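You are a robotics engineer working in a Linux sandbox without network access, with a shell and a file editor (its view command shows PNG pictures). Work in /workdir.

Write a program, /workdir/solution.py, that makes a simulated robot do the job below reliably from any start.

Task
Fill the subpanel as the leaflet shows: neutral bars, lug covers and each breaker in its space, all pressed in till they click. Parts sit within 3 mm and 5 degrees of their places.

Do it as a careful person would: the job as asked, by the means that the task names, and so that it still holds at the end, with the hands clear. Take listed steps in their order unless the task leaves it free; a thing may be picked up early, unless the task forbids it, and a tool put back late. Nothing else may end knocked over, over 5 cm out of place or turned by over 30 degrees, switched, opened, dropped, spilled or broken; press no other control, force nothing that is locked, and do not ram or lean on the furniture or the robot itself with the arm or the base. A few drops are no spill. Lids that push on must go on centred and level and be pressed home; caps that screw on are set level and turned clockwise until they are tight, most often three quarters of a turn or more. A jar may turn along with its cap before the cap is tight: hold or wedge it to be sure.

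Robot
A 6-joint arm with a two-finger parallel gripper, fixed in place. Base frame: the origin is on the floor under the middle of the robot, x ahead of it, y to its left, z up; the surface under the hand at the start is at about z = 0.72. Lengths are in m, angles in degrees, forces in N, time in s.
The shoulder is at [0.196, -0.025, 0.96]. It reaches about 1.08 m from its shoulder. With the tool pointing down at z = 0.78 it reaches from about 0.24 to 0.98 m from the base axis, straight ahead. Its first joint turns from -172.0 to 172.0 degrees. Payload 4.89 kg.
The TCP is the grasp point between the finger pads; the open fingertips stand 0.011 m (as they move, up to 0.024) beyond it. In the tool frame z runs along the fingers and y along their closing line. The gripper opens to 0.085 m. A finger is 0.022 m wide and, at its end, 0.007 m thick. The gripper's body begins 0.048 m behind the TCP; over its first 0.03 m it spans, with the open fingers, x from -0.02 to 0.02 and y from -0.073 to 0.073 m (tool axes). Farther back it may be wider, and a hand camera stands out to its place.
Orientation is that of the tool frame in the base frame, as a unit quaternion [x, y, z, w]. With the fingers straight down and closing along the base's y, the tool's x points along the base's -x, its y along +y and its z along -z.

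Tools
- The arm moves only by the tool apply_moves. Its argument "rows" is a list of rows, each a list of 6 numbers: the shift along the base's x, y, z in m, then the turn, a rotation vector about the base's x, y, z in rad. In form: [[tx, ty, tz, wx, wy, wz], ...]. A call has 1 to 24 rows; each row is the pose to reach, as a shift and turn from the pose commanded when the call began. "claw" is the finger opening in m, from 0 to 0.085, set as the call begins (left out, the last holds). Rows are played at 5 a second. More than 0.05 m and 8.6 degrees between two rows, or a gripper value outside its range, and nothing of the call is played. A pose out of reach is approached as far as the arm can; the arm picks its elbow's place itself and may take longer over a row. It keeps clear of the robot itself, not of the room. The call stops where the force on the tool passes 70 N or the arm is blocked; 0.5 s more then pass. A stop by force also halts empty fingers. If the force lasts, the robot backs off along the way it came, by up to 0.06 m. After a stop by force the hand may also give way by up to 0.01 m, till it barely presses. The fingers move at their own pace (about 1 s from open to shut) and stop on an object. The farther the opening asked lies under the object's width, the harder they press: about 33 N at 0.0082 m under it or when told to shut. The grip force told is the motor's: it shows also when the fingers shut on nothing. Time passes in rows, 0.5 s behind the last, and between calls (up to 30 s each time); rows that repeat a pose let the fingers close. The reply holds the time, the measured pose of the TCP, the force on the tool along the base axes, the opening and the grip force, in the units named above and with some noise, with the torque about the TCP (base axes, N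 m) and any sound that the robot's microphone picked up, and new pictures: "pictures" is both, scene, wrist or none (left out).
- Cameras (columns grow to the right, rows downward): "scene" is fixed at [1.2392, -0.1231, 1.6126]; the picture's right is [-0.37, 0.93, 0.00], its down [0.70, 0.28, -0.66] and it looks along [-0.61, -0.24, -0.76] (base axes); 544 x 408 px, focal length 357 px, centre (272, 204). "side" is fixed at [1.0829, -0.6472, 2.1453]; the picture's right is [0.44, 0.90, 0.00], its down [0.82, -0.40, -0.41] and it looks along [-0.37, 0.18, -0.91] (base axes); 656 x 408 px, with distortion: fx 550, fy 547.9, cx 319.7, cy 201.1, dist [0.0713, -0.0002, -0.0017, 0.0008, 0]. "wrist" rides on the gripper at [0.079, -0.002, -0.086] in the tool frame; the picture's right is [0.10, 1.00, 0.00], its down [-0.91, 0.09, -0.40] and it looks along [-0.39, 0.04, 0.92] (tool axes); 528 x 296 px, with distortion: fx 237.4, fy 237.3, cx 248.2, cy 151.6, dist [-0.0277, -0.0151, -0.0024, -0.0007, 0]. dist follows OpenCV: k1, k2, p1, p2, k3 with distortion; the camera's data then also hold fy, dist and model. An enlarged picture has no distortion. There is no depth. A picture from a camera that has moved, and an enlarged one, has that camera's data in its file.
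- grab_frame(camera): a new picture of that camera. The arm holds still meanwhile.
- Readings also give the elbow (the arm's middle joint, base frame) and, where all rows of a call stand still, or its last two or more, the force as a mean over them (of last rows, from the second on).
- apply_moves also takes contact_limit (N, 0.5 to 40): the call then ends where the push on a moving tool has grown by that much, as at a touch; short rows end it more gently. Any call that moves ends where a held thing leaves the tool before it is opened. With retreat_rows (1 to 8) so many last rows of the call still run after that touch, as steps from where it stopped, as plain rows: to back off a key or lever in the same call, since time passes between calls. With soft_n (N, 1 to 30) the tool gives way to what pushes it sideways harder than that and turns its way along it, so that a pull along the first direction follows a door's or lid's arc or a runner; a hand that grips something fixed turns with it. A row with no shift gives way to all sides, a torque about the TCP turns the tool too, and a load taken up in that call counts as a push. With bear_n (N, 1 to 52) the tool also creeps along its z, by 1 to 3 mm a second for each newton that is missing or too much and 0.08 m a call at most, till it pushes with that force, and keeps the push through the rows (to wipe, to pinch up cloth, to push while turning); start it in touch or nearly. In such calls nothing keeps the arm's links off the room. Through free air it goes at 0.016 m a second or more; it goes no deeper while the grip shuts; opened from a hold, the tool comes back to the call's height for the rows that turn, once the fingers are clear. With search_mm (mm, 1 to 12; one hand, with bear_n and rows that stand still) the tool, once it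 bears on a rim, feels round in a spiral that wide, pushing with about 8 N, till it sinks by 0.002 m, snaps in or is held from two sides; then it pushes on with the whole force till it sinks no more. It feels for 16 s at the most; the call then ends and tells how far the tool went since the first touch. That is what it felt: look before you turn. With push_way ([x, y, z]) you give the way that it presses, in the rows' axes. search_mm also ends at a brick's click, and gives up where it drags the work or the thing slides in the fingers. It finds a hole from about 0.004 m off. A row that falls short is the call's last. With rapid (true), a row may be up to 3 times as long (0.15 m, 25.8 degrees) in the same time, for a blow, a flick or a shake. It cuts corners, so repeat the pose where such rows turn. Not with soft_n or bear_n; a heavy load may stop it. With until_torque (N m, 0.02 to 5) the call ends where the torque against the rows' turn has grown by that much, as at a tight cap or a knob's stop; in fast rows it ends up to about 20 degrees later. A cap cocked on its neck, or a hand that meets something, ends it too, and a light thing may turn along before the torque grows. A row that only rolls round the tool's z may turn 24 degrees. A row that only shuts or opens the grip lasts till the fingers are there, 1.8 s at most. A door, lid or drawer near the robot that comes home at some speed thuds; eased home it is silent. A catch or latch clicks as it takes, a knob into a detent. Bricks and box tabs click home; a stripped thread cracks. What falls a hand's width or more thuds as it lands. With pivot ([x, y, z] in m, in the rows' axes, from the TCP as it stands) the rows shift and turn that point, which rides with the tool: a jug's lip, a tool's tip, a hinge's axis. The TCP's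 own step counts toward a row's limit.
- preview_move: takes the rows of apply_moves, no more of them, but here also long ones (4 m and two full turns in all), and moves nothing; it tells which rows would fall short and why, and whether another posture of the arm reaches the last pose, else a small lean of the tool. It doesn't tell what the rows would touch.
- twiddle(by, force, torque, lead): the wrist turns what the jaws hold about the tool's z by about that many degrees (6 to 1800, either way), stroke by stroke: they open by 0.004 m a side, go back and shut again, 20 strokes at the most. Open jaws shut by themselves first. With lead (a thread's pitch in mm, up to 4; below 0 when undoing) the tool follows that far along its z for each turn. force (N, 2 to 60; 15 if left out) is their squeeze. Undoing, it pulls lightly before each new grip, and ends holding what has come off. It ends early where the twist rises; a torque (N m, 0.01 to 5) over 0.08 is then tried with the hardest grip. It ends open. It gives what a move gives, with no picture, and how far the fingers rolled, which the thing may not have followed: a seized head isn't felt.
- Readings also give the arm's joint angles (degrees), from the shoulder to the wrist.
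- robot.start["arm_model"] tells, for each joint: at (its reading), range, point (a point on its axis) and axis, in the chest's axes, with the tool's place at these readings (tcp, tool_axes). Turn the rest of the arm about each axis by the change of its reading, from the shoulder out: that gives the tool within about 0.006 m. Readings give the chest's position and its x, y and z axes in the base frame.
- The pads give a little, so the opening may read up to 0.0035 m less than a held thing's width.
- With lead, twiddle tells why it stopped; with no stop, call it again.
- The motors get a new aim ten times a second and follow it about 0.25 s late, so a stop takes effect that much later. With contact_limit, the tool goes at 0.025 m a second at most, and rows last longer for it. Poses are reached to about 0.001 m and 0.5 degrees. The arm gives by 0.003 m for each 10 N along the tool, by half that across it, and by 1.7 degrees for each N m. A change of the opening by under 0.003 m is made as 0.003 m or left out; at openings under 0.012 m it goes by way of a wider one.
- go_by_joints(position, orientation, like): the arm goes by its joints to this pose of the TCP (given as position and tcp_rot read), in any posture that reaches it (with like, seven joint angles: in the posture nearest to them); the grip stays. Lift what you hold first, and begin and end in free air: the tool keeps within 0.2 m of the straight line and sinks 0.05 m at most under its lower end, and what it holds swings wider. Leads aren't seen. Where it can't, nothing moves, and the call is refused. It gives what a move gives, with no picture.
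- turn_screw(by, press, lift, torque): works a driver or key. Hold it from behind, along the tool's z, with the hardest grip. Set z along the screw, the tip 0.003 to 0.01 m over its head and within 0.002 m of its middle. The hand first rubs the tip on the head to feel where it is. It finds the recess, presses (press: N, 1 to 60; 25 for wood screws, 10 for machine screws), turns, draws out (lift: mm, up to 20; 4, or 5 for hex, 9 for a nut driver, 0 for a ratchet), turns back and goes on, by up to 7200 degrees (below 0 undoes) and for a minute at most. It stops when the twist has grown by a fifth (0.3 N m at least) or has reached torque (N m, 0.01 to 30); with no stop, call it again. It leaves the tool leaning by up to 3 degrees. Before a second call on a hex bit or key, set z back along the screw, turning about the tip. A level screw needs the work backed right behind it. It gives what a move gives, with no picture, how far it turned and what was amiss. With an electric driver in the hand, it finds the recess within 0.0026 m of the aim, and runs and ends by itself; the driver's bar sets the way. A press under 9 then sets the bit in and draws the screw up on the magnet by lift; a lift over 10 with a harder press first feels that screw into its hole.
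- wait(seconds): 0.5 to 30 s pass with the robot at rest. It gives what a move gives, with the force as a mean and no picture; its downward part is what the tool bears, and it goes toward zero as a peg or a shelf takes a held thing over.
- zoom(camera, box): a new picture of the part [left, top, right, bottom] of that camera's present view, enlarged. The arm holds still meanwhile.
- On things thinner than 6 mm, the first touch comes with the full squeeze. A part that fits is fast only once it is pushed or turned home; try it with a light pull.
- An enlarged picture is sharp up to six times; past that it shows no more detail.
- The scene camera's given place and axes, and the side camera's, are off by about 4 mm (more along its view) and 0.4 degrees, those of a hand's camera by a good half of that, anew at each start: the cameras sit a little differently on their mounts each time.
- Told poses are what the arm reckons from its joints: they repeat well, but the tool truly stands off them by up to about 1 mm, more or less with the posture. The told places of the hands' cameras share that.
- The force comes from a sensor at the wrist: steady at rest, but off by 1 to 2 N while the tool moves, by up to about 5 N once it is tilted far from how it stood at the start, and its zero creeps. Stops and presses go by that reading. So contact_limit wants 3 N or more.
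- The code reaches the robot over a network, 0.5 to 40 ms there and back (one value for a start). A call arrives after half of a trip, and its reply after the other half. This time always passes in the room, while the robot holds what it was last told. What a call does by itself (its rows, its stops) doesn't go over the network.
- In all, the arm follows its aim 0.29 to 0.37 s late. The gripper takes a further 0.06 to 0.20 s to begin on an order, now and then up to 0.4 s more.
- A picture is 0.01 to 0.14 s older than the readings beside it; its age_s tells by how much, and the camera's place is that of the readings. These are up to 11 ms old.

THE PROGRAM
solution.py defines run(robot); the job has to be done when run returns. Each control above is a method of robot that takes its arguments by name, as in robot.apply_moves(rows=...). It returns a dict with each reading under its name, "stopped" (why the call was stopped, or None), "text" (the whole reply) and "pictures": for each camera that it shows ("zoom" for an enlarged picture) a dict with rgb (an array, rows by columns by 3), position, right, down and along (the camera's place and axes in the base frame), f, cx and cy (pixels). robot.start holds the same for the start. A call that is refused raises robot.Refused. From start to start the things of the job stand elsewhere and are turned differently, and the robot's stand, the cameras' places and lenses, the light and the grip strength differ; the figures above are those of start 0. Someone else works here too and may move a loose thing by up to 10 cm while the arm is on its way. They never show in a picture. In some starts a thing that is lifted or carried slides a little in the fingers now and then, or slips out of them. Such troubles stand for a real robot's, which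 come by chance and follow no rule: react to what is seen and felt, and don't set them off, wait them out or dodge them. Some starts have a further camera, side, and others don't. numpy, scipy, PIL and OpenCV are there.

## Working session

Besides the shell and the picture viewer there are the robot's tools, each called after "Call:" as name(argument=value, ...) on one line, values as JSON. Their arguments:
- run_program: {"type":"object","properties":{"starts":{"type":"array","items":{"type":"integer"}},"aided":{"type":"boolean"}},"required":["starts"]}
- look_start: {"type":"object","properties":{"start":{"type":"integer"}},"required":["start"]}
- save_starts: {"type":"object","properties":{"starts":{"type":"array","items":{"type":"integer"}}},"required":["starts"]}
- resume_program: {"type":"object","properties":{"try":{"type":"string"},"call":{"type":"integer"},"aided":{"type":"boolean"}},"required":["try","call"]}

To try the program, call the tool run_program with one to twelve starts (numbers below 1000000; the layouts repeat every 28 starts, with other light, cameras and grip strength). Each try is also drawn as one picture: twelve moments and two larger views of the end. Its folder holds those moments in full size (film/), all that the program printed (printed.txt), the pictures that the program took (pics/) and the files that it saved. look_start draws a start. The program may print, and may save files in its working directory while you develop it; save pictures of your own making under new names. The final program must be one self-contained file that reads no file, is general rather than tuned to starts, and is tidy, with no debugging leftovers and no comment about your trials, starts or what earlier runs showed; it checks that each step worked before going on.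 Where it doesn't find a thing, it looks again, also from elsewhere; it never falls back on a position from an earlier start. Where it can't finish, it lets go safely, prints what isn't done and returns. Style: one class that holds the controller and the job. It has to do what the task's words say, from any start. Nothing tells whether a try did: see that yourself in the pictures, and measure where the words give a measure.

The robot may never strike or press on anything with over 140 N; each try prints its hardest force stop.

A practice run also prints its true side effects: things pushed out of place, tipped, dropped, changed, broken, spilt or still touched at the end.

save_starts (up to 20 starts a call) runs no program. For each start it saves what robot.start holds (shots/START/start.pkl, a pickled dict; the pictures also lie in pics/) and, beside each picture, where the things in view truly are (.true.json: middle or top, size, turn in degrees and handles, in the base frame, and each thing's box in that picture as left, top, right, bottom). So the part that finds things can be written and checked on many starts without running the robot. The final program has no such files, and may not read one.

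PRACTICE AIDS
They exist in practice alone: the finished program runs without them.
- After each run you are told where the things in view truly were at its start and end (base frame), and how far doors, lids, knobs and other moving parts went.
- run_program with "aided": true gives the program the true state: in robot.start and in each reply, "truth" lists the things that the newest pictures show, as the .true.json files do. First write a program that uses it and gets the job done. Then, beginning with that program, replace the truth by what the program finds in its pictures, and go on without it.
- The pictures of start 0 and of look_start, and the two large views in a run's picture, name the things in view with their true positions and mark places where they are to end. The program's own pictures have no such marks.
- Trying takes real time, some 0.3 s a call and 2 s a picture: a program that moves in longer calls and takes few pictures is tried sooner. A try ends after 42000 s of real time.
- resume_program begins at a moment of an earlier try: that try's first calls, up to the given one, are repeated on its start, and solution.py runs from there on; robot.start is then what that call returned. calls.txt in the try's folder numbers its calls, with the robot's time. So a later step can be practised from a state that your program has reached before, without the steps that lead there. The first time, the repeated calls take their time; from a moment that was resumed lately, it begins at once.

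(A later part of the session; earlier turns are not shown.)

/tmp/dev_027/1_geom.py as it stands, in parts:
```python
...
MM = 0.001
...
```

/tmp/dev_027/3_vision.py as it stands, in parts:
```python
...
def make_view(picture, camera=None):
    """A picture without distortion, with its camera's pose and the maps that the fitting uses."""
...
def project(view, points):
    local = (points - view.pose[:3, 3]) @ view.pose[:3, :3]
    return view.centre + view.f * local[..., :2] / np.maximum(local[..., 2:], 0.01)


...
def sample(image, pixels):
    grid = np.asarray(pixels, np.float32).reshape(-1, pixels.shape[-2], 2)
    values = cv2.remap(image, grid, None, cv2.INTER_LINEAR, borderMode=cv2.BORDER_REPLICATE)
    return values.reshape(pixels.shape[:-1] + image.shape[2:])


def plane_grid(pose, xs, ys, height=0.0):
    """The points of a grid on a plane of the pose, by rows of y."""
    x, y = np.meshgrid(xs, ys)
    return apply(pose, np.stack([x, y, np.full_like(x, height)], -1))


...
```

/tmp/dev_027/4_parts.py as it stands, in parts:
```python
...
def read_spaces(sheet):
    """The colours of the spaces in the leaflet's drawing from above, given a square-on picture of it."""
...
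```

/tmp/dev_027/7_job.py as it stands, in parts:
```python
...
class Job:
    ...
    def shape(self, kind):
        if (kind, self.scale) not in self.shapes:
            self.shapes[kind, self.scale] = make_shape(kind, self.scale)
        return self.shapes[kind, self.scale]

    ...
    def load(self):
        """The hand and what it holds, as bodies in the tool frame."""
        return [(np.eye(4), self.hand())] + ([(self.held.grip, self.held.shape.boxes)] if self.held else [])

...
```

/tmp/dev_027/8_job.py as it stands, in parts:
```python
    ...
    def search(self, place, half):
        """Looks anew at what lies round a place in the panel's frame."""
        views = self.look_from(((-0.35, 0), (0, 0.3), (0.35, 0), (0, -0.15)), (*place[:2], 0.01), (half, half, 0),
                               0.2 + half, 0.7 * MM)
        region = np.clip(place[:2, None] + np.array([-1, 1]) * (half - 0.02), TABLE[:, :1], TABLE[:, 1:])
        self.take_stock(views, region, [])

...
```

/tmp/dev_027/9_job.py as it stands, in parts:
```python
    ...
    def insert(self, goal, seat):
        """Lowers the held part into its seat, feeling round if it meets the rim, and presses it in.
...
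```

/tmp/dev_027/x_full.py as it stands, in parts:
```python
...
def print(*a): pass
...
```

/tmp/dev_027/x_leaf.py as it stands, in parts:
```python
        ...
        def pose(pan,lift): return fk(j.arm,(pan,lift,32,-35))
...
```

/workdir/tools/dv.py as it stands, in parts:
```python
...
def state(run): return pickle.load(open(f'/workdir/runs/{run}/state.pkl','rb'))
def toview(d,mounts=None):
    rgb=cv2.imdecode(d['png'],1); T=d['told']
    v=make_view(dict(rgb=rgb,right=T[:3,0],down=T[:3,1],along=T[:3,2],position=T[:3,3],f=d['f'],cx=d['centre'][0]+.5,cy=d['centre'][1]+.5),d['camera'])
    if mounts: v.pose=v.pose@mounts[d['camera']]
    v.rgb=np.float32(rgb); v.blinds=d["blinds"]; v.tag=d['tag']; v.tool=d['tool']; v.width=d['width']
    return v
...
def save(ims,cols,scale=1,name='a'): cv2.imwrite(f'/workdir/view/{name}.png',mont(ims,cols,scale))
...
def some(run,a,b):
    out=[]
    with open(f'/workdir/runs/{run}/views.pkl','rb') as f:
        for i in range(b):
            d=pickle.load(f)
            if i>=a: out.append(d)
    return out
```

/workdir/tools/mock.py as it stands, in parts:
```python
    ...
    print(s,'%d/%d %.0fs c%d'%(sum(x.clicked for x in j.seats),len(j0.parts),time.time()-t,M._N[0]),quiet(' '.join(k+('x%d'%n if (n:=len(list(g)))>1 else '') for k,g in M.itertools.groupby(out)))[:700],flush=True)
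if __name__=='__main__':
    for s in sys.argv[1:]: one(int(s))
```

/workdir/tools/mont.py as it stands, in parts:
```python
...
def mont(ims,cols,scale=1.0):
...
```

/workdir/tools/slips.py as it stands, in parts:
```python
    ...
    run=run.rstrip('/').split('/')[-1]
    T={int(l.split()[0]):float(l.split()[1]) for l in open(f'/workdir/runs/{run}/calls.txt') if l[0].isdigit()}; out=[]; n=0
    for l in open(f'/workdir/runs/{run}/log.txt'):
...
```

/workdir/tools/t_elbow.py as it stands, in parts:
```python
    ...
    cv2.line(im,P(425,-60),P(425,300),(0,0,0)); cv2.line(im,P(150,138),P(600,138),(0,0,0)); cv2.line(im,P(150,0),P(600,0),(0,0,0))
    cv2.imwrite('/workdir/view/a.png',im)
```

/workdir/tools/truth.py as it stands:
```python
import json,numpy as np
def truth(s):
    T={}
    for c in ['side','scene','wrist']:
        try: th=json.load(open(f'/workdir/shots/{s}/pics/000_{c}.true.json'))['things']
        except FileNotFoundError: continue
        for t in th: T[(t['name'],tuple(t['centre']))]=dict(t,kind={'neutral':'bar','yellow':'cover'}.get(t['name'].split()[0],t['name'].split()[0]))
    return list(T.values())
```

```bash
cd /workdir && cat dev/6_grips.py && grep -n "^[A-Z_]* *=\|^[A-Z_, ]* = \|^def " dev/5_arm.py
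```

```text
# ---------------------------------------------------------------- grips

UPS = np.vstack([np.eye(3), -np.eye(3)])  # the axes of a part that may point up as it rests
CRUISE = 78 * MM  # over the board: higher than the loose parts


def turns_needed(kind):
    """For each way up, how often a part has to be set down before it can go into its seat."""
    return np.array([1, 2, 0, 1, 2, 2] if kind == "bar" else [1, 1, 0, 1, 1, 2])


def way_up(pose):
    return (UPS @ pose[2, :3]).argmax()


def turns_left(part):
    return turns_needed(part.shape.kind)[way_up(part.pose)]


def lean_cost(downwardness, most=92):
    """What it costs to lean the tool, given the cosine of its lean."""
    lean = np.degrees(np.arccos(np.clip(downwardness, -1, 1)))
    return np.where(lean < most, (lean / 18) ** 2, np.inf)


def all_corners(boxes):
    return np.vstack([corners(box) for box in boxes])


def handles(shape):
    """The pairs of opposite faces that the pads can take, each as a box and the axis across it."""
    if shape.kind in POLES:
        body, head = shape.boxes[:2]
        shoulders = [(np.array([body[0], sorted(ends), body[2]]), 2) for ends in zip(head[1], body[1])]
        return [(head, 1), (body, 1), (np.array([head[0], head[1], (0, head[2, 1])]), 0)] + shoulders
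    return [(shape.bounds, axis) for axis in ((1, 2) if shape.kind == "bar" else (0, 1, 2))]


def midplane(box, axis, step, most):
    """A grid through the middle of a box and across an axis, with at most so many points a side."""
    return np.array(list(itertools.product(*(spaced(low, high, 1 if side == axis else max(step, (high - low) / most))
                                             for side, (low, high) in enumerate(box)))))


def make_grips(shape, camera):
    """A table of the ways to hold a part.

    holds are tool poses in the part's frame; those of a family differ in place alone. floors are
    the hand's heights over the table for each way up. The costs are those of resting the part on
    the table with each way up, and of pressing it into its seat.
    """
    rows, families = [], itertools.count()
    for box, axis in handles(shape):
        across, width = np.eye(3)[axis], box[axis, 1] - box[axis, 0]
        tip, hand = fingertip(width), hand_boxes(camera, width + 4 * MM, width + 3 * MM)
        hand[:2, 2, 1] = tip
        spots, face = midplane(box + [-4 * MM, 4 * MM], axis, 1.5 * MM, 11), midplane(box, axis, 0.5 * MM, 40)
        upright = np.column_stack([np.cross(across, [-Z, -Z, X][axis]), across, [-Z, -Z, X][axis]])
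        for angle, roll in itertools.product(range(0, 360, 15), (0, 180)):
            rotation, family = turn(across, angle) @ upright @ turn(Z, roll), next(families)
            holds = frame(rotation, spots + (6 * MM - tip) * rotation[:, 2])
            local = apply(inverse(holds), face)
            under = (abs(local[..., 0]) < 11 * MM) & (abs(local[..., 2] - tip + 18 * MM) < 18 * MM)
            count = np.maximum(under.sum(1), 1)
            area = count / len(face) * np.prod(np.diff(box)) / width / MM ** 2
            lever = length(under @ face / count[:, None] - shape.centre) / MM
            cost = 1200 / area + 0.15 * lever
            floor = (apply(holds, all_corners(hand)) @ UPS.T).min(1) - (corners(shape.bounds) @ UPS.T).min(0)
            resting = cost[:, None] + lean_cost(-UPS @ rotation[:, 2]) + 2 * np.maximum(4 - floor / MM, 0)
            resting[(floor < 2 * MM) | (UPS @ across != 0) | (UPS @ Z < 0)] = np.inf
            seating = cost + 0.2 * lever + 2 * lean_cost(-rotation[2, 2], 32) + np.maximum(8 - floor[:, 2] / MM, 0)
            seating[(floor[:, 2] < 6.5 * MM) | (shape.kind in POLES)] = np.inf
            good = (area > 55) & (box_gaps(holds, hand, make_solids([(np.eye(4), shape.boxes)]), 2 * MM) > 1.4 * MM)
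            if shape.kind == "bar":  # it cannot be measured in the hand if it points at the camera
                good &= abs(unit(apply(holds, camera) - shape.centre)[:, 0]) < 0.88
            rows += [(holds[i], width, family, floor[i], resting[i], seating[i]) for i in np.flatnonzero(good)]
    if shape.kind in POLES:
        # The tips stand just over the shoulders, on which they press, and aside from the last neighbour.
        width, shoulder = np.ptp(shape.boxes[1, 1]), shape.boxes[1, 2, 0]
        for roll, aside in itertools.product((180, 0), (1.5, 4, 0.5)):
            hold = frame(turn(Z, roll) @ DOWN, [aside * MM, 0, shoulder + 1.5 * MM + fingertip(width)])
            rows.append((hold, width, next(families), shoulder * UPS @ Z, np.full(6, np.inf),
                         abs(aside - 1.5) + (180 - roll) / 30))
    columns = "holds", "widths", "families", "floors", "resting", "seating"
    return Record(**dict(zip(columns, map(np.array, zip(*rows)))))


def fingertip_holds(opening):
    """Poses of the hand, leaning all ways, in which a fingertip touches down at the origin, and their costs."""
    angles = (7, 11, 15, 20) if opening else (15, 30, 45)
    leans = np.array([(0, 0), *itertools.product(angles, range(0, 360, 30))])
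    turns = spin(np.radians(leans[:, :1]) * (turn(Z, leans[:, 1]) @ X))[:, None] @ turn(Z, np.arange(0, 360, 30)) @ DOWN
    turns, half = turns.reshape(-1, 3, 3), np.array([11, 3.65 if opening else 7.3, 0]) * MM
    middle = np.array([0, opening / 2 + half[1] if opening else 0, fingertip(opening)])
    return frame(turns) @ shift(half * np.clip(20 * turns[:, 2], -1, 1) - middle), lean_cost(-turns[:, 2, 2])


def seat_poses(seat):
    """The ways round in which a part fits its seat."""
    return seat.pose @ frame(turn(Z, np.arange(0, 360, {"bar": 180, "cover": 90}.get(seat.shape.kind, 360))))


def resting_poses(shape, up, spot):
    """Poses of a part that rests on a spot with that way up, turned all ways."""
    middle = spot + Z * (abs(UPS[up]) @ (shape.bounds[:, 1] - shape.centre))
    return frame(turn(Z, np.arange(0, 360, 15)) @ swing(UPS[up], Z), middle) @ shift(-shape.centre)
5:DOWN = np.diag([-1.0, 1.0, -1.0])
6:OPEN = 85 * MM
7:TABLE = np.array([[-600, 600], [-208, 368]]) * MM
8:BOARD = board_design()
9:POST = np.array([-0.18, -0.1])  # on the robot's stand, from the first joint's axis
10:LEAFLET = frame(turn(X, 60), [0, 175.5 * MM, 65 * MM])  # roughly, in the panel's frame
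11:SHEET = make_shape("leaflet", 1)
12:LEAFLET_STAND = np.array([[[-216, 216], [166, 350], [-15, 66]], [[-213, 213], [260, 340], [60, 200]]]) * MM
15:def make_arm(start):
28:def posture(arm, poses):
60:def fingertip(opening):
65:def hand_boxes(camera, opening, closing=None):
83:def make_solids(bodies):
90:def offsets_in(solids, points):
97:def nearby(solids, points, reach):
106:def ball_gaps(centres, radii, solids):
117:def box_gaps(poses, boxes, solids, enough=0.03):
138:def load_gaps(poses, load, solids):
142:def between(a, b, stride):
149:def glide(arm, a, b):
```

```bash
cd /workdir && for f in tools/*.py; do echo "$f: $(wc -l < $f) $(head -1 $f | cut -c1-110)"; done; ls runs | awk -F_ '{print $1}' | sort | uniq -c | tr '\n' ' '; ls runs/025_start79; cat runs/027_start1013/pics/100_zoom.json | head -c 600; ls runs/027_start1013/pics | wc -l;  ls runs/027_start1016/pics | wc -l; du -sh runs/027_start1016
```

```text
tools/cs.py: 39 import sys; sys.path.insert(0,'/workdir/tools')
tools/dv.py: 83 """dev helpers: load recorded views, draw overlays"""
tools/ed.py: 9 def edit(p,*pairs):
tools/embed.py: 16 """embed.py run call -> dev/x_state.py: restore(j) sets a Job to the snapshot of that run"""
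tools/geo.py: 26 import numpy as np,cv2,pickle
tools/gt.py: 24 import sys; sys.path.insert(0,'/workdir/tools')
tools/lay.py: 14 """approximate layouts from truth files"""
tools/lg.py: 26 """lg.py run.. : unusual events;  lg.py run c0 c1 : all lines of these calls"""
tools/lines.py: 32 import sys; sys.path.insert(0,'/workdir/tools')
tools/lv.py: 14 """lv.py log.pkl out cols scale idx..."""
tools/m_panel.py: 37 from meas import *
tools/m_parts.py: 30 from meas import *
tools/meas.py: 77 """Parametric edge fit, used to measure the models."""
tools/mock.py: 42 """kinematic mock: runs fill_seats of the dev build with vision stubbed. mock.py starts.."""
tools/mont.py: 17 import sys,cv2,numpy as np
tools/slips.py: 14 import sys,re,glob
tools/t_alias.py: 14 """collects the recorded bar fits with their views -> /tmp/bars.pkl"""
tools/t_cal.py: 8 import sys,glob; sys.path.insert(0,'/workdir/tools')
tools/t_cmp.py: 14 """t_cmp.py run call : known parts against the truth"""
tools/t_det.py: 17 import sys; sys.path.insert(0,'/workdir/tools')
tools/t_elbow.py: 23 import sys; sys.path.insert(0,'/workdir/tools')
tools/t_fit.py: 21 import sys; sys.path.insert(0,'/workdir/tools')
tools/t_hits.py: 14 import sys; sys.path.insert(0,'/workdir/tools')
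tools/t_holes.py: 14 import sys,collections; sys.path.insert(0,'/workdir/tools')
tools/t_mem.py: 25 import sys; sys.path.insert(0,'/workdir/tools')
tools/t_miss.py: 22 """t_miss.py run v0 v1 call x y [barred]: why is the part near x,y (mm) not found?"""
tools/t_paint.py: 12 import sys; sys.path.insert(0,'/workdir/tools')
tools/t_plan.py: 16 import sys; sys.path.insert(0,'/workdir/tools')
tools/t_search.py: 43 """t_search.py [-q] run[:call].. : redo each recorded search offline; compare with the truth"""
tools/t_tint.py: 46 """tints of the loose parts, the panel and the leaflet in recorded runs -> tools/tints.pkl"""
tools/truth.py: 8 import json,numpy as np
      1 003       1 004       1 005       1 006       2 007       1 008       2 009      10 011       3 012       6 013       3 014       3 015       1 016       3 017       4 018       1 019       1 020       4 021      10 022      12 023       8 024      10 025      10 026      10 027 calls.txt
film
film.png
fits.pkl
log.txt
pics
printed.txt
snaps.pkl
solution.py
state.pkl
views.pkl
2762
18280
2.0G	runs/027_start1016cat: runs/027_start1013/pics/100_zoom.json: No such file or directory
```

```bash
cd /workdir && cat tools/dv.py tools/embed.py tools/t_tint.py; ls runs/027_start1013/pics | sed -n '200,204p'; f=$(ls runs/027_start1013/pics/*zoom.json | sed -n 100p); cat $f | head -c 700; echo; awk '$2>860 && $2<1010' runs/027_start1013/calls.txt | awk '{printf "%s:%s:%s ", $1,$2,substr($4,1,1)}'; sed -n 1,8p runs/027_start1013/calls.txt
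```

```text
"""dev helpers: load recorded views, draw overlays"""
import pickle,sys,time
sys.path.insert(0,'/workdir/dev');sys.path.insert(0,'/workdir/tools')
from lib import *
from truth import truth
from mont import mont
np.set_printoptions(precision=2,suppress=True,linewidth=200)
def raw(run):
    out=[]
    with open(f'/workdir/runs/{run}/views.pkl','rb') as f:
        while True:
            try: out.append(pickle.load(f))
            except Exception: return out
def state(run): return pickle.load(open(f'/workdir/runs/{run}/state.pkl','rb'))
def toview(d,mounts=None):
    rgb=cv2.imdecode(d['png'],1); T=d['told']
    v=make_view(dict(rgb=rgb,right=T[:3,0],down=T[:3,1],along=T[:3,2],position=T[:3,3],f=d['f'],cx=d['centre'][0]+.5,cy=d['centre'][1]+.5),d['camera'])
    if mounts: v.pose=v.pose@mounts[d['camera']]
    v.rgb=np.float32(rgb); v.blinds=d["blinds"]; v.tag=d['tag']; v.tool=d['tool']; v.width=d['width']
    return v
def draw(v,items,g=.75,z=1,others=()):
    im=(255*(v.rgb[...,::-1]/255)**g).astype(np.uint8).copy()
    if z!=1: im=cv2.resize(im,None,fx=z,fy=z,interpolation=cv2.INTER_CUBIC)
    for it in items:
        sh,P=it[:2]; col=it[2] if len(it)>2 else (0,255,0)
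        c=seen_edges(v,sh,P,others)
        for p in (project(v,apply(P,sh.edges[c]))+.5)*z-.5: cv2.circle(im,(int(p[0]*8),int(p[1]*8)),5,col,-1,cv2.LINE_AA,3)
    return im
def save(ims,cols,scale=1,name='a'): cv2.imwrite(f'/workdir/view/{name}.png',mont(ims,cols,scale))
SURVEYS=(4,5,8,9,12,15,21,23,24,27)
def survey(s,tags=('survey','front')):
    r=f'011_start{s}'; S=state(r); S['panel']=shift(S['scale']*MM*Z)@S['panel']
    return S,[toview(d,S['mounts']) for d in raw(r) if d['tag'].startswith(tags)]
def stops(V): return [list(g) for _,g in itertools.groupby(V,lambda v:tuple(np.round(v.tool[:3,3],2)))]
def ortho(W,P,xs,ys,h=0):
    G=plane_grid(P,xs,ys,h); out=np.zeros(G.shape,np.float32)
    for v in W:
        p=project(v,G); m=in_picture(v,p); out[m]=sample(v.rgb,p)[m]
    return out
def job(S):
    j=Job(Record(start=S['start'],Refused=KeyError))
    for k,v in S.items():
        if k!='start': setattr(j,k,v)
    return j
def palette(s,j,V):
    _,P=survey(s,('panel',)); sh=j.shape('panel'); B=j.bodies()
    grey=median_tint(P,apply(j.panel,sh.skin[(sh.paints=='steel')&(sh.skin[:,2]<.005)&(sh.normals[:,2]>.9)]),B)
    xs=np.r_[np.arange(.25,.41,.02),-np.arange(.25,.41,.02)]
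    return make_palette(grey,board=median_tint(V,plane_grid(j.panel,xs,np.arange(-.14,.15,.02)).reshape(-1,3),B),table=median_tint(V,plane_grid(j.panel,xs*1.3,np.arange(.2,.33,.02),-.013).reshape(-1,3),B))
def crops(V,sh,P,n=4,size=.06,px=260,over=True,g=.75):
    c=apply(P,sh.centre); out=[]
    W=sorted([v for v in V if in_picture(v,project(v,c),25)],key=lambda v:-np.min(np.r_[project(v,c),v.extent-project(v,c)]))
    W=[min(T,key=W.index) for T in stops([v for v in V if any(v is w for w in W)])] if 0 else W
    for v in W[:n]:
        r=size*pixels_per_metre(v,c); m=project(v,c); z=px/2/r
        im=cv2.warpAffine((255*(v.rgb[...,::-1]/255)**g).astype(np.uint8),np.array([[z,0,px/2-z*m[0]],[0,z,px/2-z*m[1]]]),(px,px),flags=cv2.INTER_CUBIC)
        if over:
            for p in (project(v,apply(P,sh.edges[seen_edges(v,sh,P)]))-m)*z+px/2: cv2.circle(im,(int(p[0]*8),int(p[1]*8)),4,(0,255,0),-1,cv2.LINE_AA,3)
        out.append(im)
    return out+[np.zeros((px,px,3),np.uint8)]*(n-len(out))
def stream(run,name):
    out=[]
    with open(f'/workdir/runs/{run}/{name}.pkl','rb') as f:
        while True:
            try: out.append(pickle.load(f))
            except Exception: return out
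def at_call(run,c):
    """the job as at the first snapshot from call c on"""
    d=next(d for d in stream(run,'snaps') if d['call']>=c); j=job(state(run)); j.reading=d['reading']; j.shapes={}
    j.parts=[Record(shape=j.shape(k),pose=P,looked_twice=False,plain=True) for k,P in d['parts']]
    for s,(f,k) in zip(j.seats,d['seats']): s.filled,s.clicked,s.shape=f,k,j.shape(s.shape.kind)
    j.grips={k:make_grips(j.shape(k),j.bracket[:3,3]) for k in {s.shape.kind:0 for s in j.seats}}; j.snap=d
    return j
def fit_pics(run,idx,z=1):
    R=raw(run); j=job(state(run)); F={f['views'][0]:f for f in stream(run,'fits') if f['views']}
    return [draw(toview(R[i],j.mounts),[(j.shape(F[i]['kind']),F[i]['found'])] if i in F else [],z=z) for i in idx]
def some(run,a,b):
    out=[]
    with open(f'/workdir/runs/{run}/views.pkl','rb') as f:
        for i in range(b):
            d=pickle.load(f)
            if i>=a: out.append(d)
    return out
"""embed.py run call -> dev/x_state.py: restore(j) sets a Job to the snapshot of that run"""
import sys,base64,zlib; sys.path.insert(0,'/workdir/tools')
from dv import *
run,c=sys.argv[1],int(sys.argv[2]); S=state(run); d=next(d for d in stream(run,'snaps') if d['call']>=c); print('call',d['call'])
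S['shapes']={}; S['parts']=[]; S['seats']=[(s.shape.kind,s.pose) for s in S['seats']]; del S['reading']
for p in S['start']['pictures'].values(): p['rgb']=np.zeros_like(p['rgb'])
open('/workdir/dev/x_state.py','w').write('''
def restore(robot):
    import base64,zlib
    S,d=_pk.loads(zlib.decompress(base64.b64decode(%r)))
    r=Rec(robot); now=r.start; r.start=S.pop('start'); j=Job(r); vars(j).update(S); j.reading=now; j.aim=j.tool
    j.seats=[Record(shape=j.shape(k),pose=P,filled=f,clicked=c,tries=0) for (k,P),(f,c) in zip(j.seats,d['seats'])]
    j.parts=[Record(shape=j.shape(k),pose=P,looked_twice=False,plain=True) for k,P in d['parts']]; j.astray=d['astray']
    j.grips={k:make_grips(j.shape(k),j.bracket[:3,3]) for k in {s.shape.kind:0 for s in j.seats}}; dump_state(j)
    return j
'''%base64.b64encode(zlib.compress(pickle.dumps((S,d)))))
"""tints of the loose parts, the panel and the leaflet in recorded runs -> tools/tints.pkl"""
import sys; sys.path.insert(0,'/workdir/tools')
from dv import *
import glob,os,lib
out={}
G=pickle.load(open('/workdir/tools/gt.pkl','rb'))
def head(run):
    R=[]
    with open(f'/workdir/runs/{run}/views.pkl','rb') as f:
        for i in range(100):
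            try: R.append(pickle.load(f))
            except Exception: break
    return R
for r in sorted(glob.glob('/workdir/runs/01[158]_*')+glob.glob('/workdir/runs/02[1-9]_*')):
    run=r.split('/')[-1]; s=int(run.split('start')[1])
    if not os.path.exists(r+'/state.pkl'): continue
    R=head(run)
    if run[:3]=='011':
        S,V=survey(s); j=job(S); j.shapes={}; j.parts=[Record(shape=j.shape(g[0]),pose=g[1]) for g in G[s]]; j.seats=[]; PV=survey(s,('panel',))[1]
    else:
        d=max(stream(run,'snaps')[:30],key=lambda d:len(d['parts'])); j=job(state(run)); j.shapes={}; j.seats=[]
        j.parts=[Record(shape=j.shape(k),pose=P) for k,P in d['parts']]
        V=[toview(d,j.mounts) for d in R if d['tag']=='survey']; PV=[toview(d,j.mounts) for d in R if d['tag']=='measure_panel']
    sh=j.shape('panel'); B=j.bodies(); up=sh.normals[:,2]>0
    g=median_tint(PV,apply(j.panel,sh.skin[(sh.paints=='steel')&(sh.skin[:,2]<.005)&up]),B); T={'grey':[g]}
    for m in('black','white'): T['p'+m]=[median_tint(PV,apply(j.panel,sh.skin[(sh.paints==m)&up]),B)-g]
    xs=np.arange(.25,.41,.02)
    T['board']=[median_tint(V,plane_grid(j.panel,k*xs,np.arange(-.14,.15,.02)).reshape(-1,3),B)-g for k in(1,-1)]
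    T['table']=[median_tint(V,plane_grid(j.panel,k*xs*1.3,np.arange(.2,.33,.02),-.01).reshape(-1,3),B)-g for k in(1,-1)]
    for p in j.parts:
        sh=p.shape; W=views_of(V,apply(p.pose,sh.centre))
        for m in sh.main_paints:
            if (k:=(sh.paints==m)&(sh.normals@p.pose[2,:3]>.6)).any() and W:
                try: T.setdefault(m,[]).append(median_tint(W,apply(p.pose,sh.skin[k]),j.bodies(p))-g)
                except ValueError: pass
    L=[toview(d,j.mounts) for d in R if d['tag']=='read_leaflet']
    if L and j.leaflet is not None:
        grid=plane_grid(j.leaflet,np.arange(80,220,.25)*MM,np.arange(12,116,.25)*MM); got=[]
        def tr(fr,ev,arg):
            if fr.f_code.co_name!='read_spaces': return None
            if ev=='return' and 'tints' in fr.f_locals: got.append(fr.f_locals['tints'])
            return tr
        sys.settrace(tr); names=read_spaces(sample(L[-1].log,project(L[-1],grid))); sys.settrace(None)
        for n,t in zip(names,got[0]): T.setdefault('l'+str(n),[]).append(t)
    out[s]=T
pickle.dump(out,open('/workdir/tools/tints.pkl','wb'))
1065_zoom.png
1066_zoom.json
1066_zoom.png
1068_zoom.json
1068_zoom.png
{"position": [0.6977, -0.2149, 1.1033], "right": [-0.6227, -0.7134, -0.3216], "down": [-0.7601, 0.6491, 0.0318], "along": [0.1861, 0.2642, -0.9464], "f": 497.0, "cx": 224.9, "cy": 159.0, "age_s": 0.047}
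484:860.6:a 485:861.9:a 486:863.2:a 487:864.5:a 488:865.8:a 489:867.0:a 490:868.1:a 491:869.8:a 492:871.5:a 493:876.7:a 494:881.8:a 495:882.9:a 496:882.9:z 497:887.7:a 498:892.6:a 499:895.6:a 500:899.8:a 501:899.8:z 502:899.8:z 503:902.8:a 504:902.8:z 505:902.8:z 506:902.9:z 507:902.9:z 508:905.6:a 509:905.6:z 510:905.7:z 511:905.7:z 512:905.7:z 513:908.2:a 514:908.3:z 515:908.3:z 516:915.6:a 517:916.7:a 518:916.7:z 519:916.8:z 520:916.8:z 521:916.8:z 522:916.9:z 523:916.9:z 524:919.8:a 525:919.9:z 526:919.9:z 527:919.9:z 528:920.0:z 529:923.3:a 530:923.3:z 531:923.4:z 532:923.4:z 533:923.4:z 534:925.8:a 535:925.8:z 536:925.8:z 537:928.6:a 538:928.6:z 539:928.6:z 540:928.7:z 541:928.7:z 542:932.2:a 543:932.2:z 544:932.3:z 545:932.3:z 546:932.4:z 547:945.0:a 548:947.3:a 549:947.3:z 550:947.4:z 551:947.4:z 552:947.4:z 553:949.8:a 554:949.8:z 555:949.8:z 556:954.9:a 557:957.2:a 558:957.3:z 559:957.3:z 560:957.3:z 561:957.4:z 562:959.5:a 563:959.5:z 564:959.6:z 565:961.9:a 566:961.9:z 567:962.0:z 568:965.3:a 569:965.3:z 570:965.4:z 571:965.4:z 572:965.4:z 573:965.5:z 574:965.5:z 575:973.9:a 576:977.6:a 577:977.6:z 578:980.3:a 579:980.4:z 580:982.7:a 581:982.7:z 582:985.4:a 583:985.5:z 584:985.5:z 585:991.6:a 586:991.6:z 587:994.7:a 588:994.8:z 589:999.9:a 590:1001.0:a 591:1001.0:z 592:1004.7:a 593:1004.7:z 594:1004.7:z 595:1007.0:a 596:1007.1:z 597:1007.1:z 1 0.1 s zoom
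2 2.6 s zoom
3 4.2 s zoom
4 7.0 s zoom
5 12.9 s apply_moves
6 13.0 s zoom
7 20.9 s zoom
8 20.9 s zoom
```

```bash
cd /workdir && cat > tools/pv.py <<'E'
"""pv.py run c0 c1 [cols scale]: the program's zoom pictures between two calls -> view/a.png"""
import sys,glob,cv2,numpy as np,json
sys.path.insert(0,'/workdir/tools'); from mont import mont
def pics(run):
    calls=[l.split() for l in open(f'/workdir/runs/{run}/calls.txt')]
    z=[(int(c[0]),float(c[1])) for c in calls if c[3]=='zoom']
    fs=sorted(glob.glob(f'/workdir/runs/{run}/pics/*_zoom.png'),key=lambda f:int(f.split('/')[-1].split('_')[0]))
    return [(c,t,f) for (c,t),f in zip(z,fs)]
if __name__=='__main__':
    run,a,b=sys.argv[1],int(sys.argv[2]),int(sys.argv[3]); ims=[]
    for c,t,f in pics(run):
        if a<=c<=b:
            im=cv2.imread(f); cv2.putText(im,f'{c} {t:.0f}s',(4,20),0,.7,(0,255,0),2); ims.append(im); print(c,json.load(open(f[:-3]+'json'))['position'],end='; ')
    cv2.imwrite('/workdir/view/a.png',mont(ims,int(sys.argv[4]) if len(sys.argv)>4 else 4,float(sys.argv[5]) if len(sys.argv)>5 else .6))
E
awk '$1>430 && $1<500' runs/027_start1013/calls.txt | awk '{printf "%s:%s:%s ", $1,$2,substr($4,1,1)}'; python3 tools/pv.py 027_start1013 470 515
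```

```text
431:773.5:a 432:774.8:a 433:776.0:a 434:777.3:a 435:778.6:a 436:779.9:a 437:781.0:a 438:782.7:a 439:784.4:a 440:785.7:a 441:790.8:a 442:793.3:a 443:793.3:z 444:795.8:a 445:797.7:a 446:800.2:a 447:800.2:z 448:805.4:a 449:808.5:a 450:808.5:z 451:809.7:a 452:813.0:a 453:813.0:z 454:813.1:z 455:813.1:z 456:814.3:a 457:816.8:a 458:818.1:a 459:819.4:a 460:820.6:a 461:821.9:a 462:823.2:a 463:824.5:a 464:825.6:a 465:827.3:a 466:829.0:a 467:830.3:a 468:835.4:a 469:837.1:a 470:837.1:z 471:839.6:a 472:841.5:a 473:844.0:a 474:844.0:z 475:849.1:a 476:852.2:a 477:852.3:z 478:853.5:a 479:856.7:a 480:856.8:z 481:856.8:z 482:856.9:z 483:858.1:a 484:860.6:a 485:861.9:a 486:863.2:a 487:864.5:a 488:865.8:a 489:867.0:a 490:868.1:a 491:869.8:a 492:871.5:a 493:876.7:a 494:881.8:a 495:882.9:a 496:882.9:z 497:887.7:a 498:892.6:a 499:895.6:a 470 [0.6751, -0.2211, 0.9178]; 474 [0.6744, -0.221, 0.959]; 477 [0.5784, -0.3177, 0.9791]; 480 [0.5777, -0.3186, 0.9195]; 481 [0.5777, -0.3186, 0.9195]; 482 [0.5777, -0.3186, 0.9196]; 496 [0.3461, -0.7048, 0.9161]; 501 [0.2168, -0.8701, 1.0846]; 502 [0.2168, -0.8701, 1.0846]; 504 [0.2176, -0.7138, 1.091]; 505 [0.2176, -0.7138, 1.091]; 506 [0.2177, -0.7139, 1.091]; 507 [0.2177, -0.7139, 1.091]; 509 [0.3741, -0.6922, 1.0868]; 510 [0.3741, -0.6922, 1.0868]; 511 [0.3741, -0.6922, 1.0868]; 512 [0.3741, -0.6922, 1.0868]; 514 [0.3348, -0.8169, 1.1024]; 515 [0.3349, -0.8169, 1.1024]; 
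```

View /workdir/view/a.png

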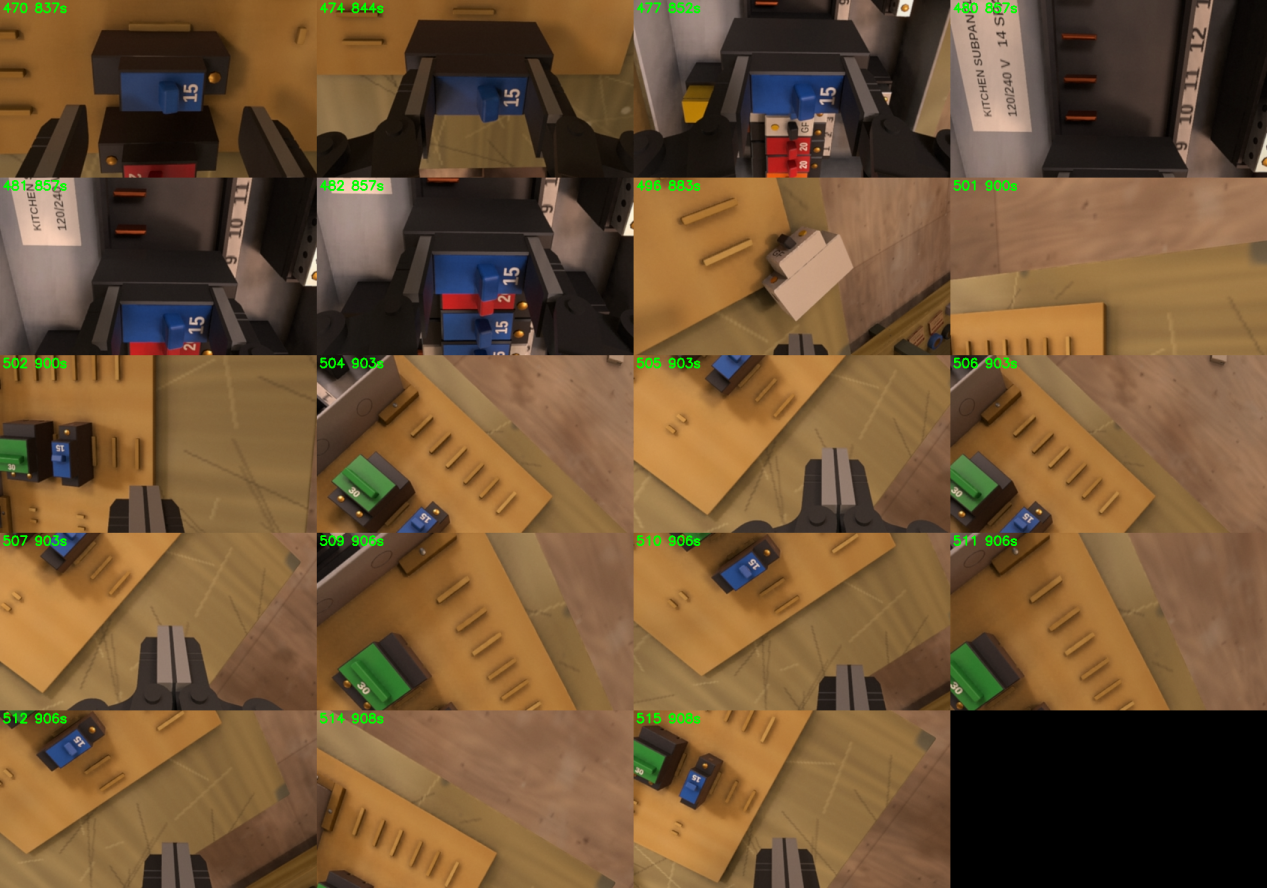

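```bash
cd /workdir && cat > tools/replay.py <<'E'
"""replay.py: load the zoom pictures of a final-build run as views"""
import sys,json; sys.path.insert(0,'/workdir/tools')
from dv import *
from pv import pics
E
awk '$1<760' runs/027_start1016/calls.txt | awk '{t=substr($4,1,1); if ($1%20==0) printf " [%s:%d]",$1,$2; printf "%s", t}'; echo; python3 tools/pv.py 027_start1016 95 135 5 0.48 >/dev/null
```

```text
zzzzazzzazazzazzzza [20:40]azazzaaaaaaaazzazzaz [40:85]azzzzzzaazzzzazzzzaz [60:98]zazzzzazzzzaazzzzazz [80:141]aazzzzazzazzzzazzzza [100:172]azaazazazazazazazaza [120:210]zaazazaazazazazzazaa [140:253]zazaazazazazzazzazzz [160:281]zazzazazazaazaaazaaz [180:344]aazzzaaaaaaaaaazaaaz [200:383]aazaaaaaaaazaaazaaaz [220:433]aazzzaaazaaazaaazaaa [240:450]zaaazaaaaaaaaaaaaaaz [260:498]azazazzazzazzzzazzaa [280:556]azaaazaazaazzzaaazaa [300:585]azaaaaaaaazaaazazaaz [320:619]zzaaaaaaaaaaaaaaaaaa [340:646]aaaaaaaaaaaaaazaaaza [360:682]zaazzzaaaaaaaaaaaaaa [380:706]aaaazaaazaazaazzzaaa [400:738]zaaazaaazaaazaaazaaa [420:760]aaaaaaaazazazazzazza [440:794]zzazzazazazazzazzaaz [460:854]zzzazzazzzzazzzzaaza [480:880]zazaazzzzazzaazzzzaz [500:905]zazzzzazzzzazazazaza [520:941]azazaazazazazzazaaza [540:986]zaaazaaazaazaaaazzaz [560:1021]zazzazzazazazaazaaaz [580:1087]aazaaaaaaaazaaazazaa [600:1129]zzzaaazaaazaaazaaaza [620:1148]aazaaaaaaaaaaaaaaaaa [640:1176]aaaaaaaazazazazzazza [660:1210]zzzzazzaaazaaazazaaz [680:1238]zzaaazaaazaaazaaazaa [700:1258]azaaaaaaaaaaazazazaz [720:1293]zazzazzzzazzaaazaaaz [740:1321]azaazzzaaazaaazaaaza
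```

View /workdir/view/a.png

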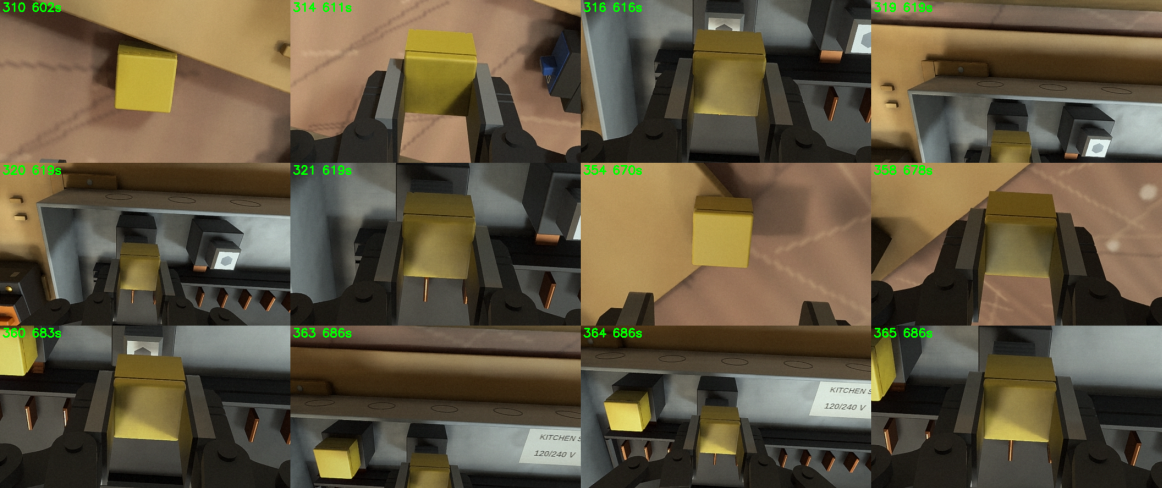

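```bash
cd /workdir && python3 tools/pv.py 027_start1016 305 365 4 0.55 >/dev/null
```

```text
(no output)
```

View /workdir/view/a.png

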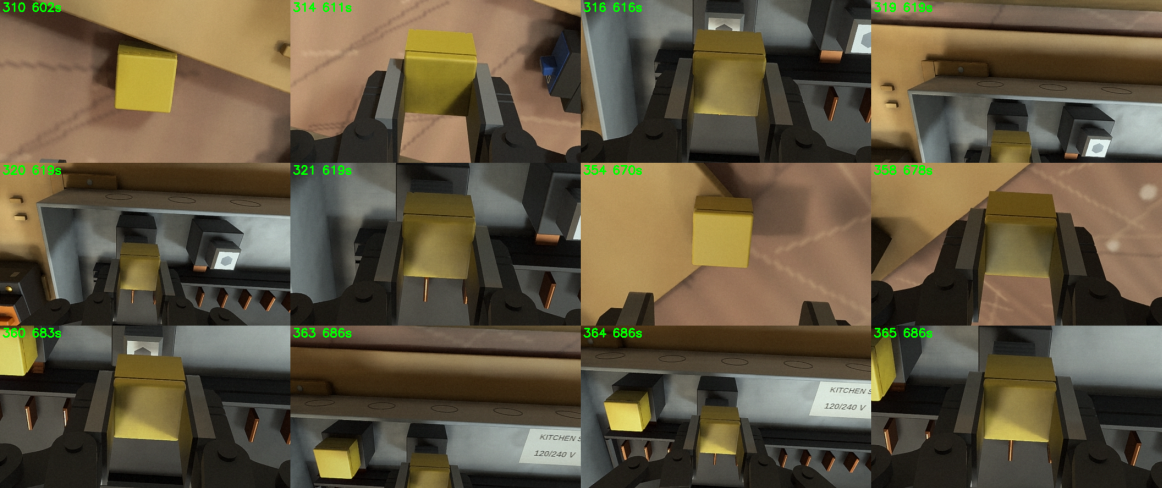

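```bash
cd /workdir && python3 tools/pv.py 027_start1016 383 432 4 0.6 >/dev/null
```

```text
(no output)
```

View /workdir/view/a.png

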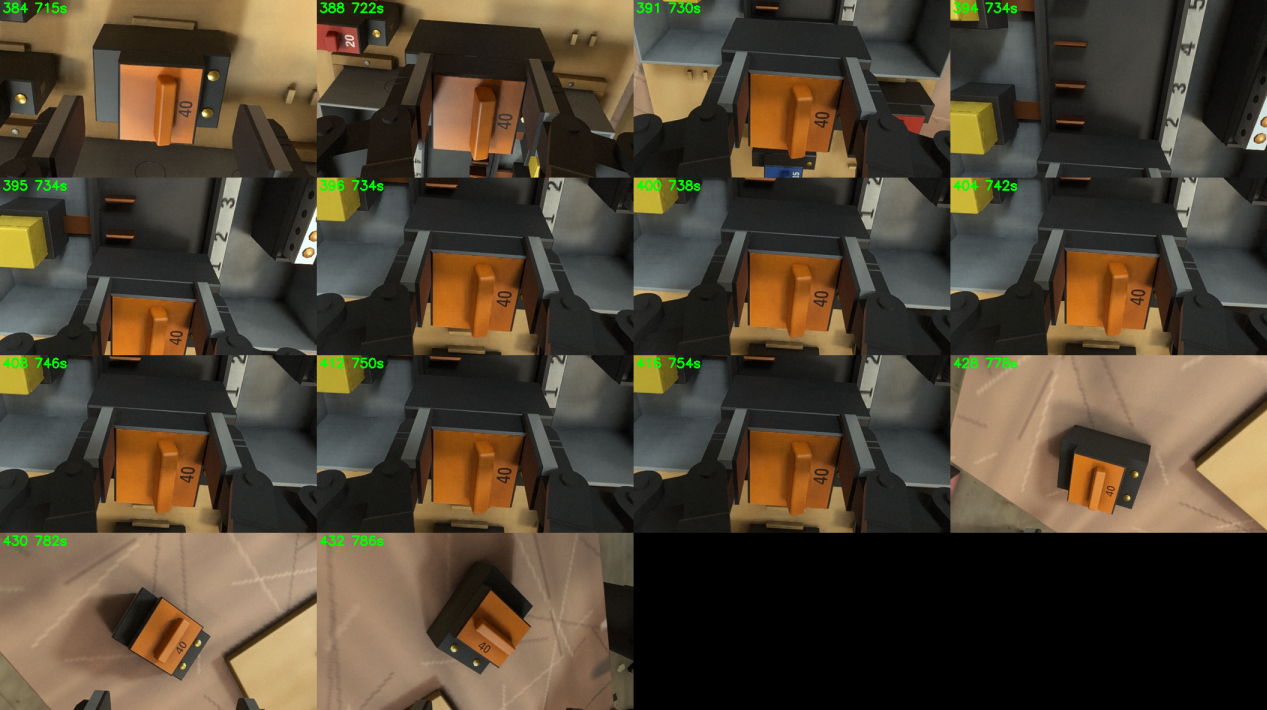

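```bash
cd /workdir && python3 - <<'E'
import sys; sys.path.insert(0,'tools')
from pv import *
ims=[]
for run in ('027_start1016','027_start1013','027_start1011','026_start1005'):
    P=pics(run)
    c,t,f=[p for p in P if p[0]<=42][-1] if run.endswith('1016') else None or [p for p in P if p[0]<=42][-1]
    print(run,[(p[0]) for p in P if 30<p[0]<50])
    ims.append(cv2.imread(f))
cv2.imwrite('view/a.png',mont(ims,2,1.2))
E
```

```text
027_start1016 [33, 34, 36, 37, 39, 41, 42, 43, 44, 45, 46, 49]
027_start1013 [33, 34, 36, 37, 39, 41, 42, 43, 44, 45, 46, 49]
027_start1011 [31, 32, 34, 35, 37, 39, 40, 41, 42, 45, 46, 47, 48]
026_start1005 [32, 33, 35, 36, 38, 40, 41, 42, 43, 46, 47, 48, 49]
```

View /workdir/view/a.png

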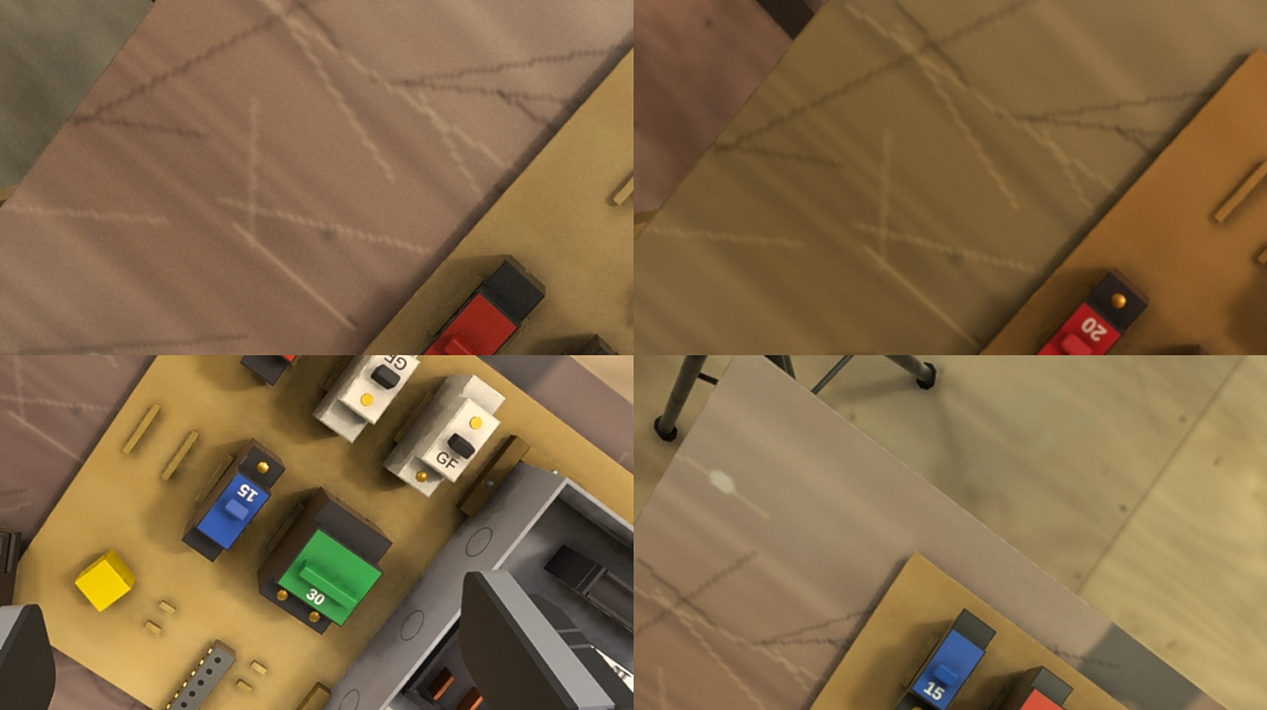

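```bash
cd /workdir && cat > tools/t_sheets.py <<'E'
"""collects square-on pictures of the leaflet's drawing from all runs -> tools/sheets.pkl"""
import sys,glob,os,re; sys.path.insert(0,'/workdir/tools')
from dv import *
from pv import pics
out={}
grid0=lambda P:plane_grid(P,np.arange(80,220,.25)*MM,np.arange(12,116,.25)*MM)
def quad(im):
    g=cv2.GaussianBlur(np.log(im.mean(2)+25).astype(np.float32),(0,0),1); lv=(np.percentile(g,10)+np.percentile(g,80))/2
    d=cv2.morphologyEx(np.uint8(g<lv),cv2.MORPH_OPEN,np.ones((5,5))); C=cv2.findContours(d,cv2.RETR_EXTERNAL,cv2.CHAIN_APPROX_NONE)[0]
    c=[c for c in C if cv2.pointPolygonTest(c,(im.shape[1]/2,im.shape[0]/2),False)>0][0]
    return cv2.approxPolyDP(cv2.convexHull(c),8,True)[:,0].astype(np.float32)
for r in sorted(glob.glob('/workdir/runs/0[1-9]*_*')):
    run=r.split('/')[-1]; s=int(run.split('start')[1])
    if os.path.exists(r+'/state.pkl') and os.path.exists(r+'/views.pkl'):
        S=state(run)
        if S.get('leaflet') is None: continue
        try: R=some(run,0,45)
        except Exception: continue
        L=[toview(d,S['mounts']) for d in R if d['tag']=='read_leaflet']
        if L: out[s]=sample(L[-1].log,project(L[-1],grid0(S['leaflet'])))
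    elif int(run[:3])>=26:
        seq=''.join(l.split()[3][0] for l in open(r+'/calls.txt')); c=re.search(r'a{6,}z+a+z+a+z',seq).end()
        f=[p for p in pics(run) if p[0]==c][0][2]; import json; J=json.load(open(f[:-3]+'json')); J['rgb']=cv2.imread(f)[...,::-1]; v=make_view(J)
        q=quad(J['rgb'].astype(np.float32))
        if len(q)!=4: print('no quad',run); continue
        rays=np.c_[(q-v.centre)/v.f,np.ones(4)]@v.pose[:3,:3].T
        k=np.linalg.solve(np.c_[rays[1],-rays[2],rays[3]],rays[0]); P=rays*np.r_[1,k][:,None]
        o=np.argsort(P[:,2]); lo,hi=o[:2],o[2:]; key=lambda i:P[i]@[1,1,0]
        o=sorted(lo,key=key)+sorted(hi,key=key)
        out[s]=('raw',v.log,q[o])
ref=np.median([cv2.boundingRect(quad(np.exp(x)-25).astype(np.int32)) for x in out.values() if not isinstance(x,tuple)],0); print(ref)
l,t,w,h=ref; dst=np.float32([[l,t],[l+w-1,t],[l,t+h-1],[l+w-1,t+h-1]])
for s,x in out.items():
    if isinstance(x,tuple): out[s]=cv2.warpPerspective(x[1],cv2.getPerspectiveTransform(x[2],dst),(560,416),borderMode=cv2.BORDER_REPLICATE)
pickle.dump(out,open('/workdir/tools/sheets.pkl','wb'))
for s,x in out.items():
    n=''.join((k or '?')[0] for k in read_spaces(x))
    if n!='oorrwbbrbwrbgg': print(s,n)
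print(len(out),list(out))
E
python3 tools/t_sheets.py && python3 - <<'E'
import sys; sys.path.insert(0,'/workdir/tools')
from dv import *
D=pickle.load(open('/workdir/tools/sheets.pkl','rb'))
save([np.clip(np.exp(D[s])-25,0,255).astype(np.uint8)[::-1,:,::-1][50:370].copy() for s in (1016,1013,1011,1005)],2,1.12)
E
```

```text
[105.  88. 361. 224.]
1016 rrrrwbbrbwrbgg
60 [18, 27, 7, 2, 6, 23, 33, 37, 40, 30, 53, 61, 56, 57, 60, 62, 64, 65, 66, 67, 69, 77, 58, 59, 70, 71, 72, 73, 75, 76, 78, 80, 82, 63, 68, 74, 79, 81, 83, 89, 1001, 1002, 1003, 1004, 1005, 1006, 1007, 1008, 1009, 1010, 1011, 1012, 1013, 1014, 1015, 1016, 1017, 1018, 1019, 1020]
```

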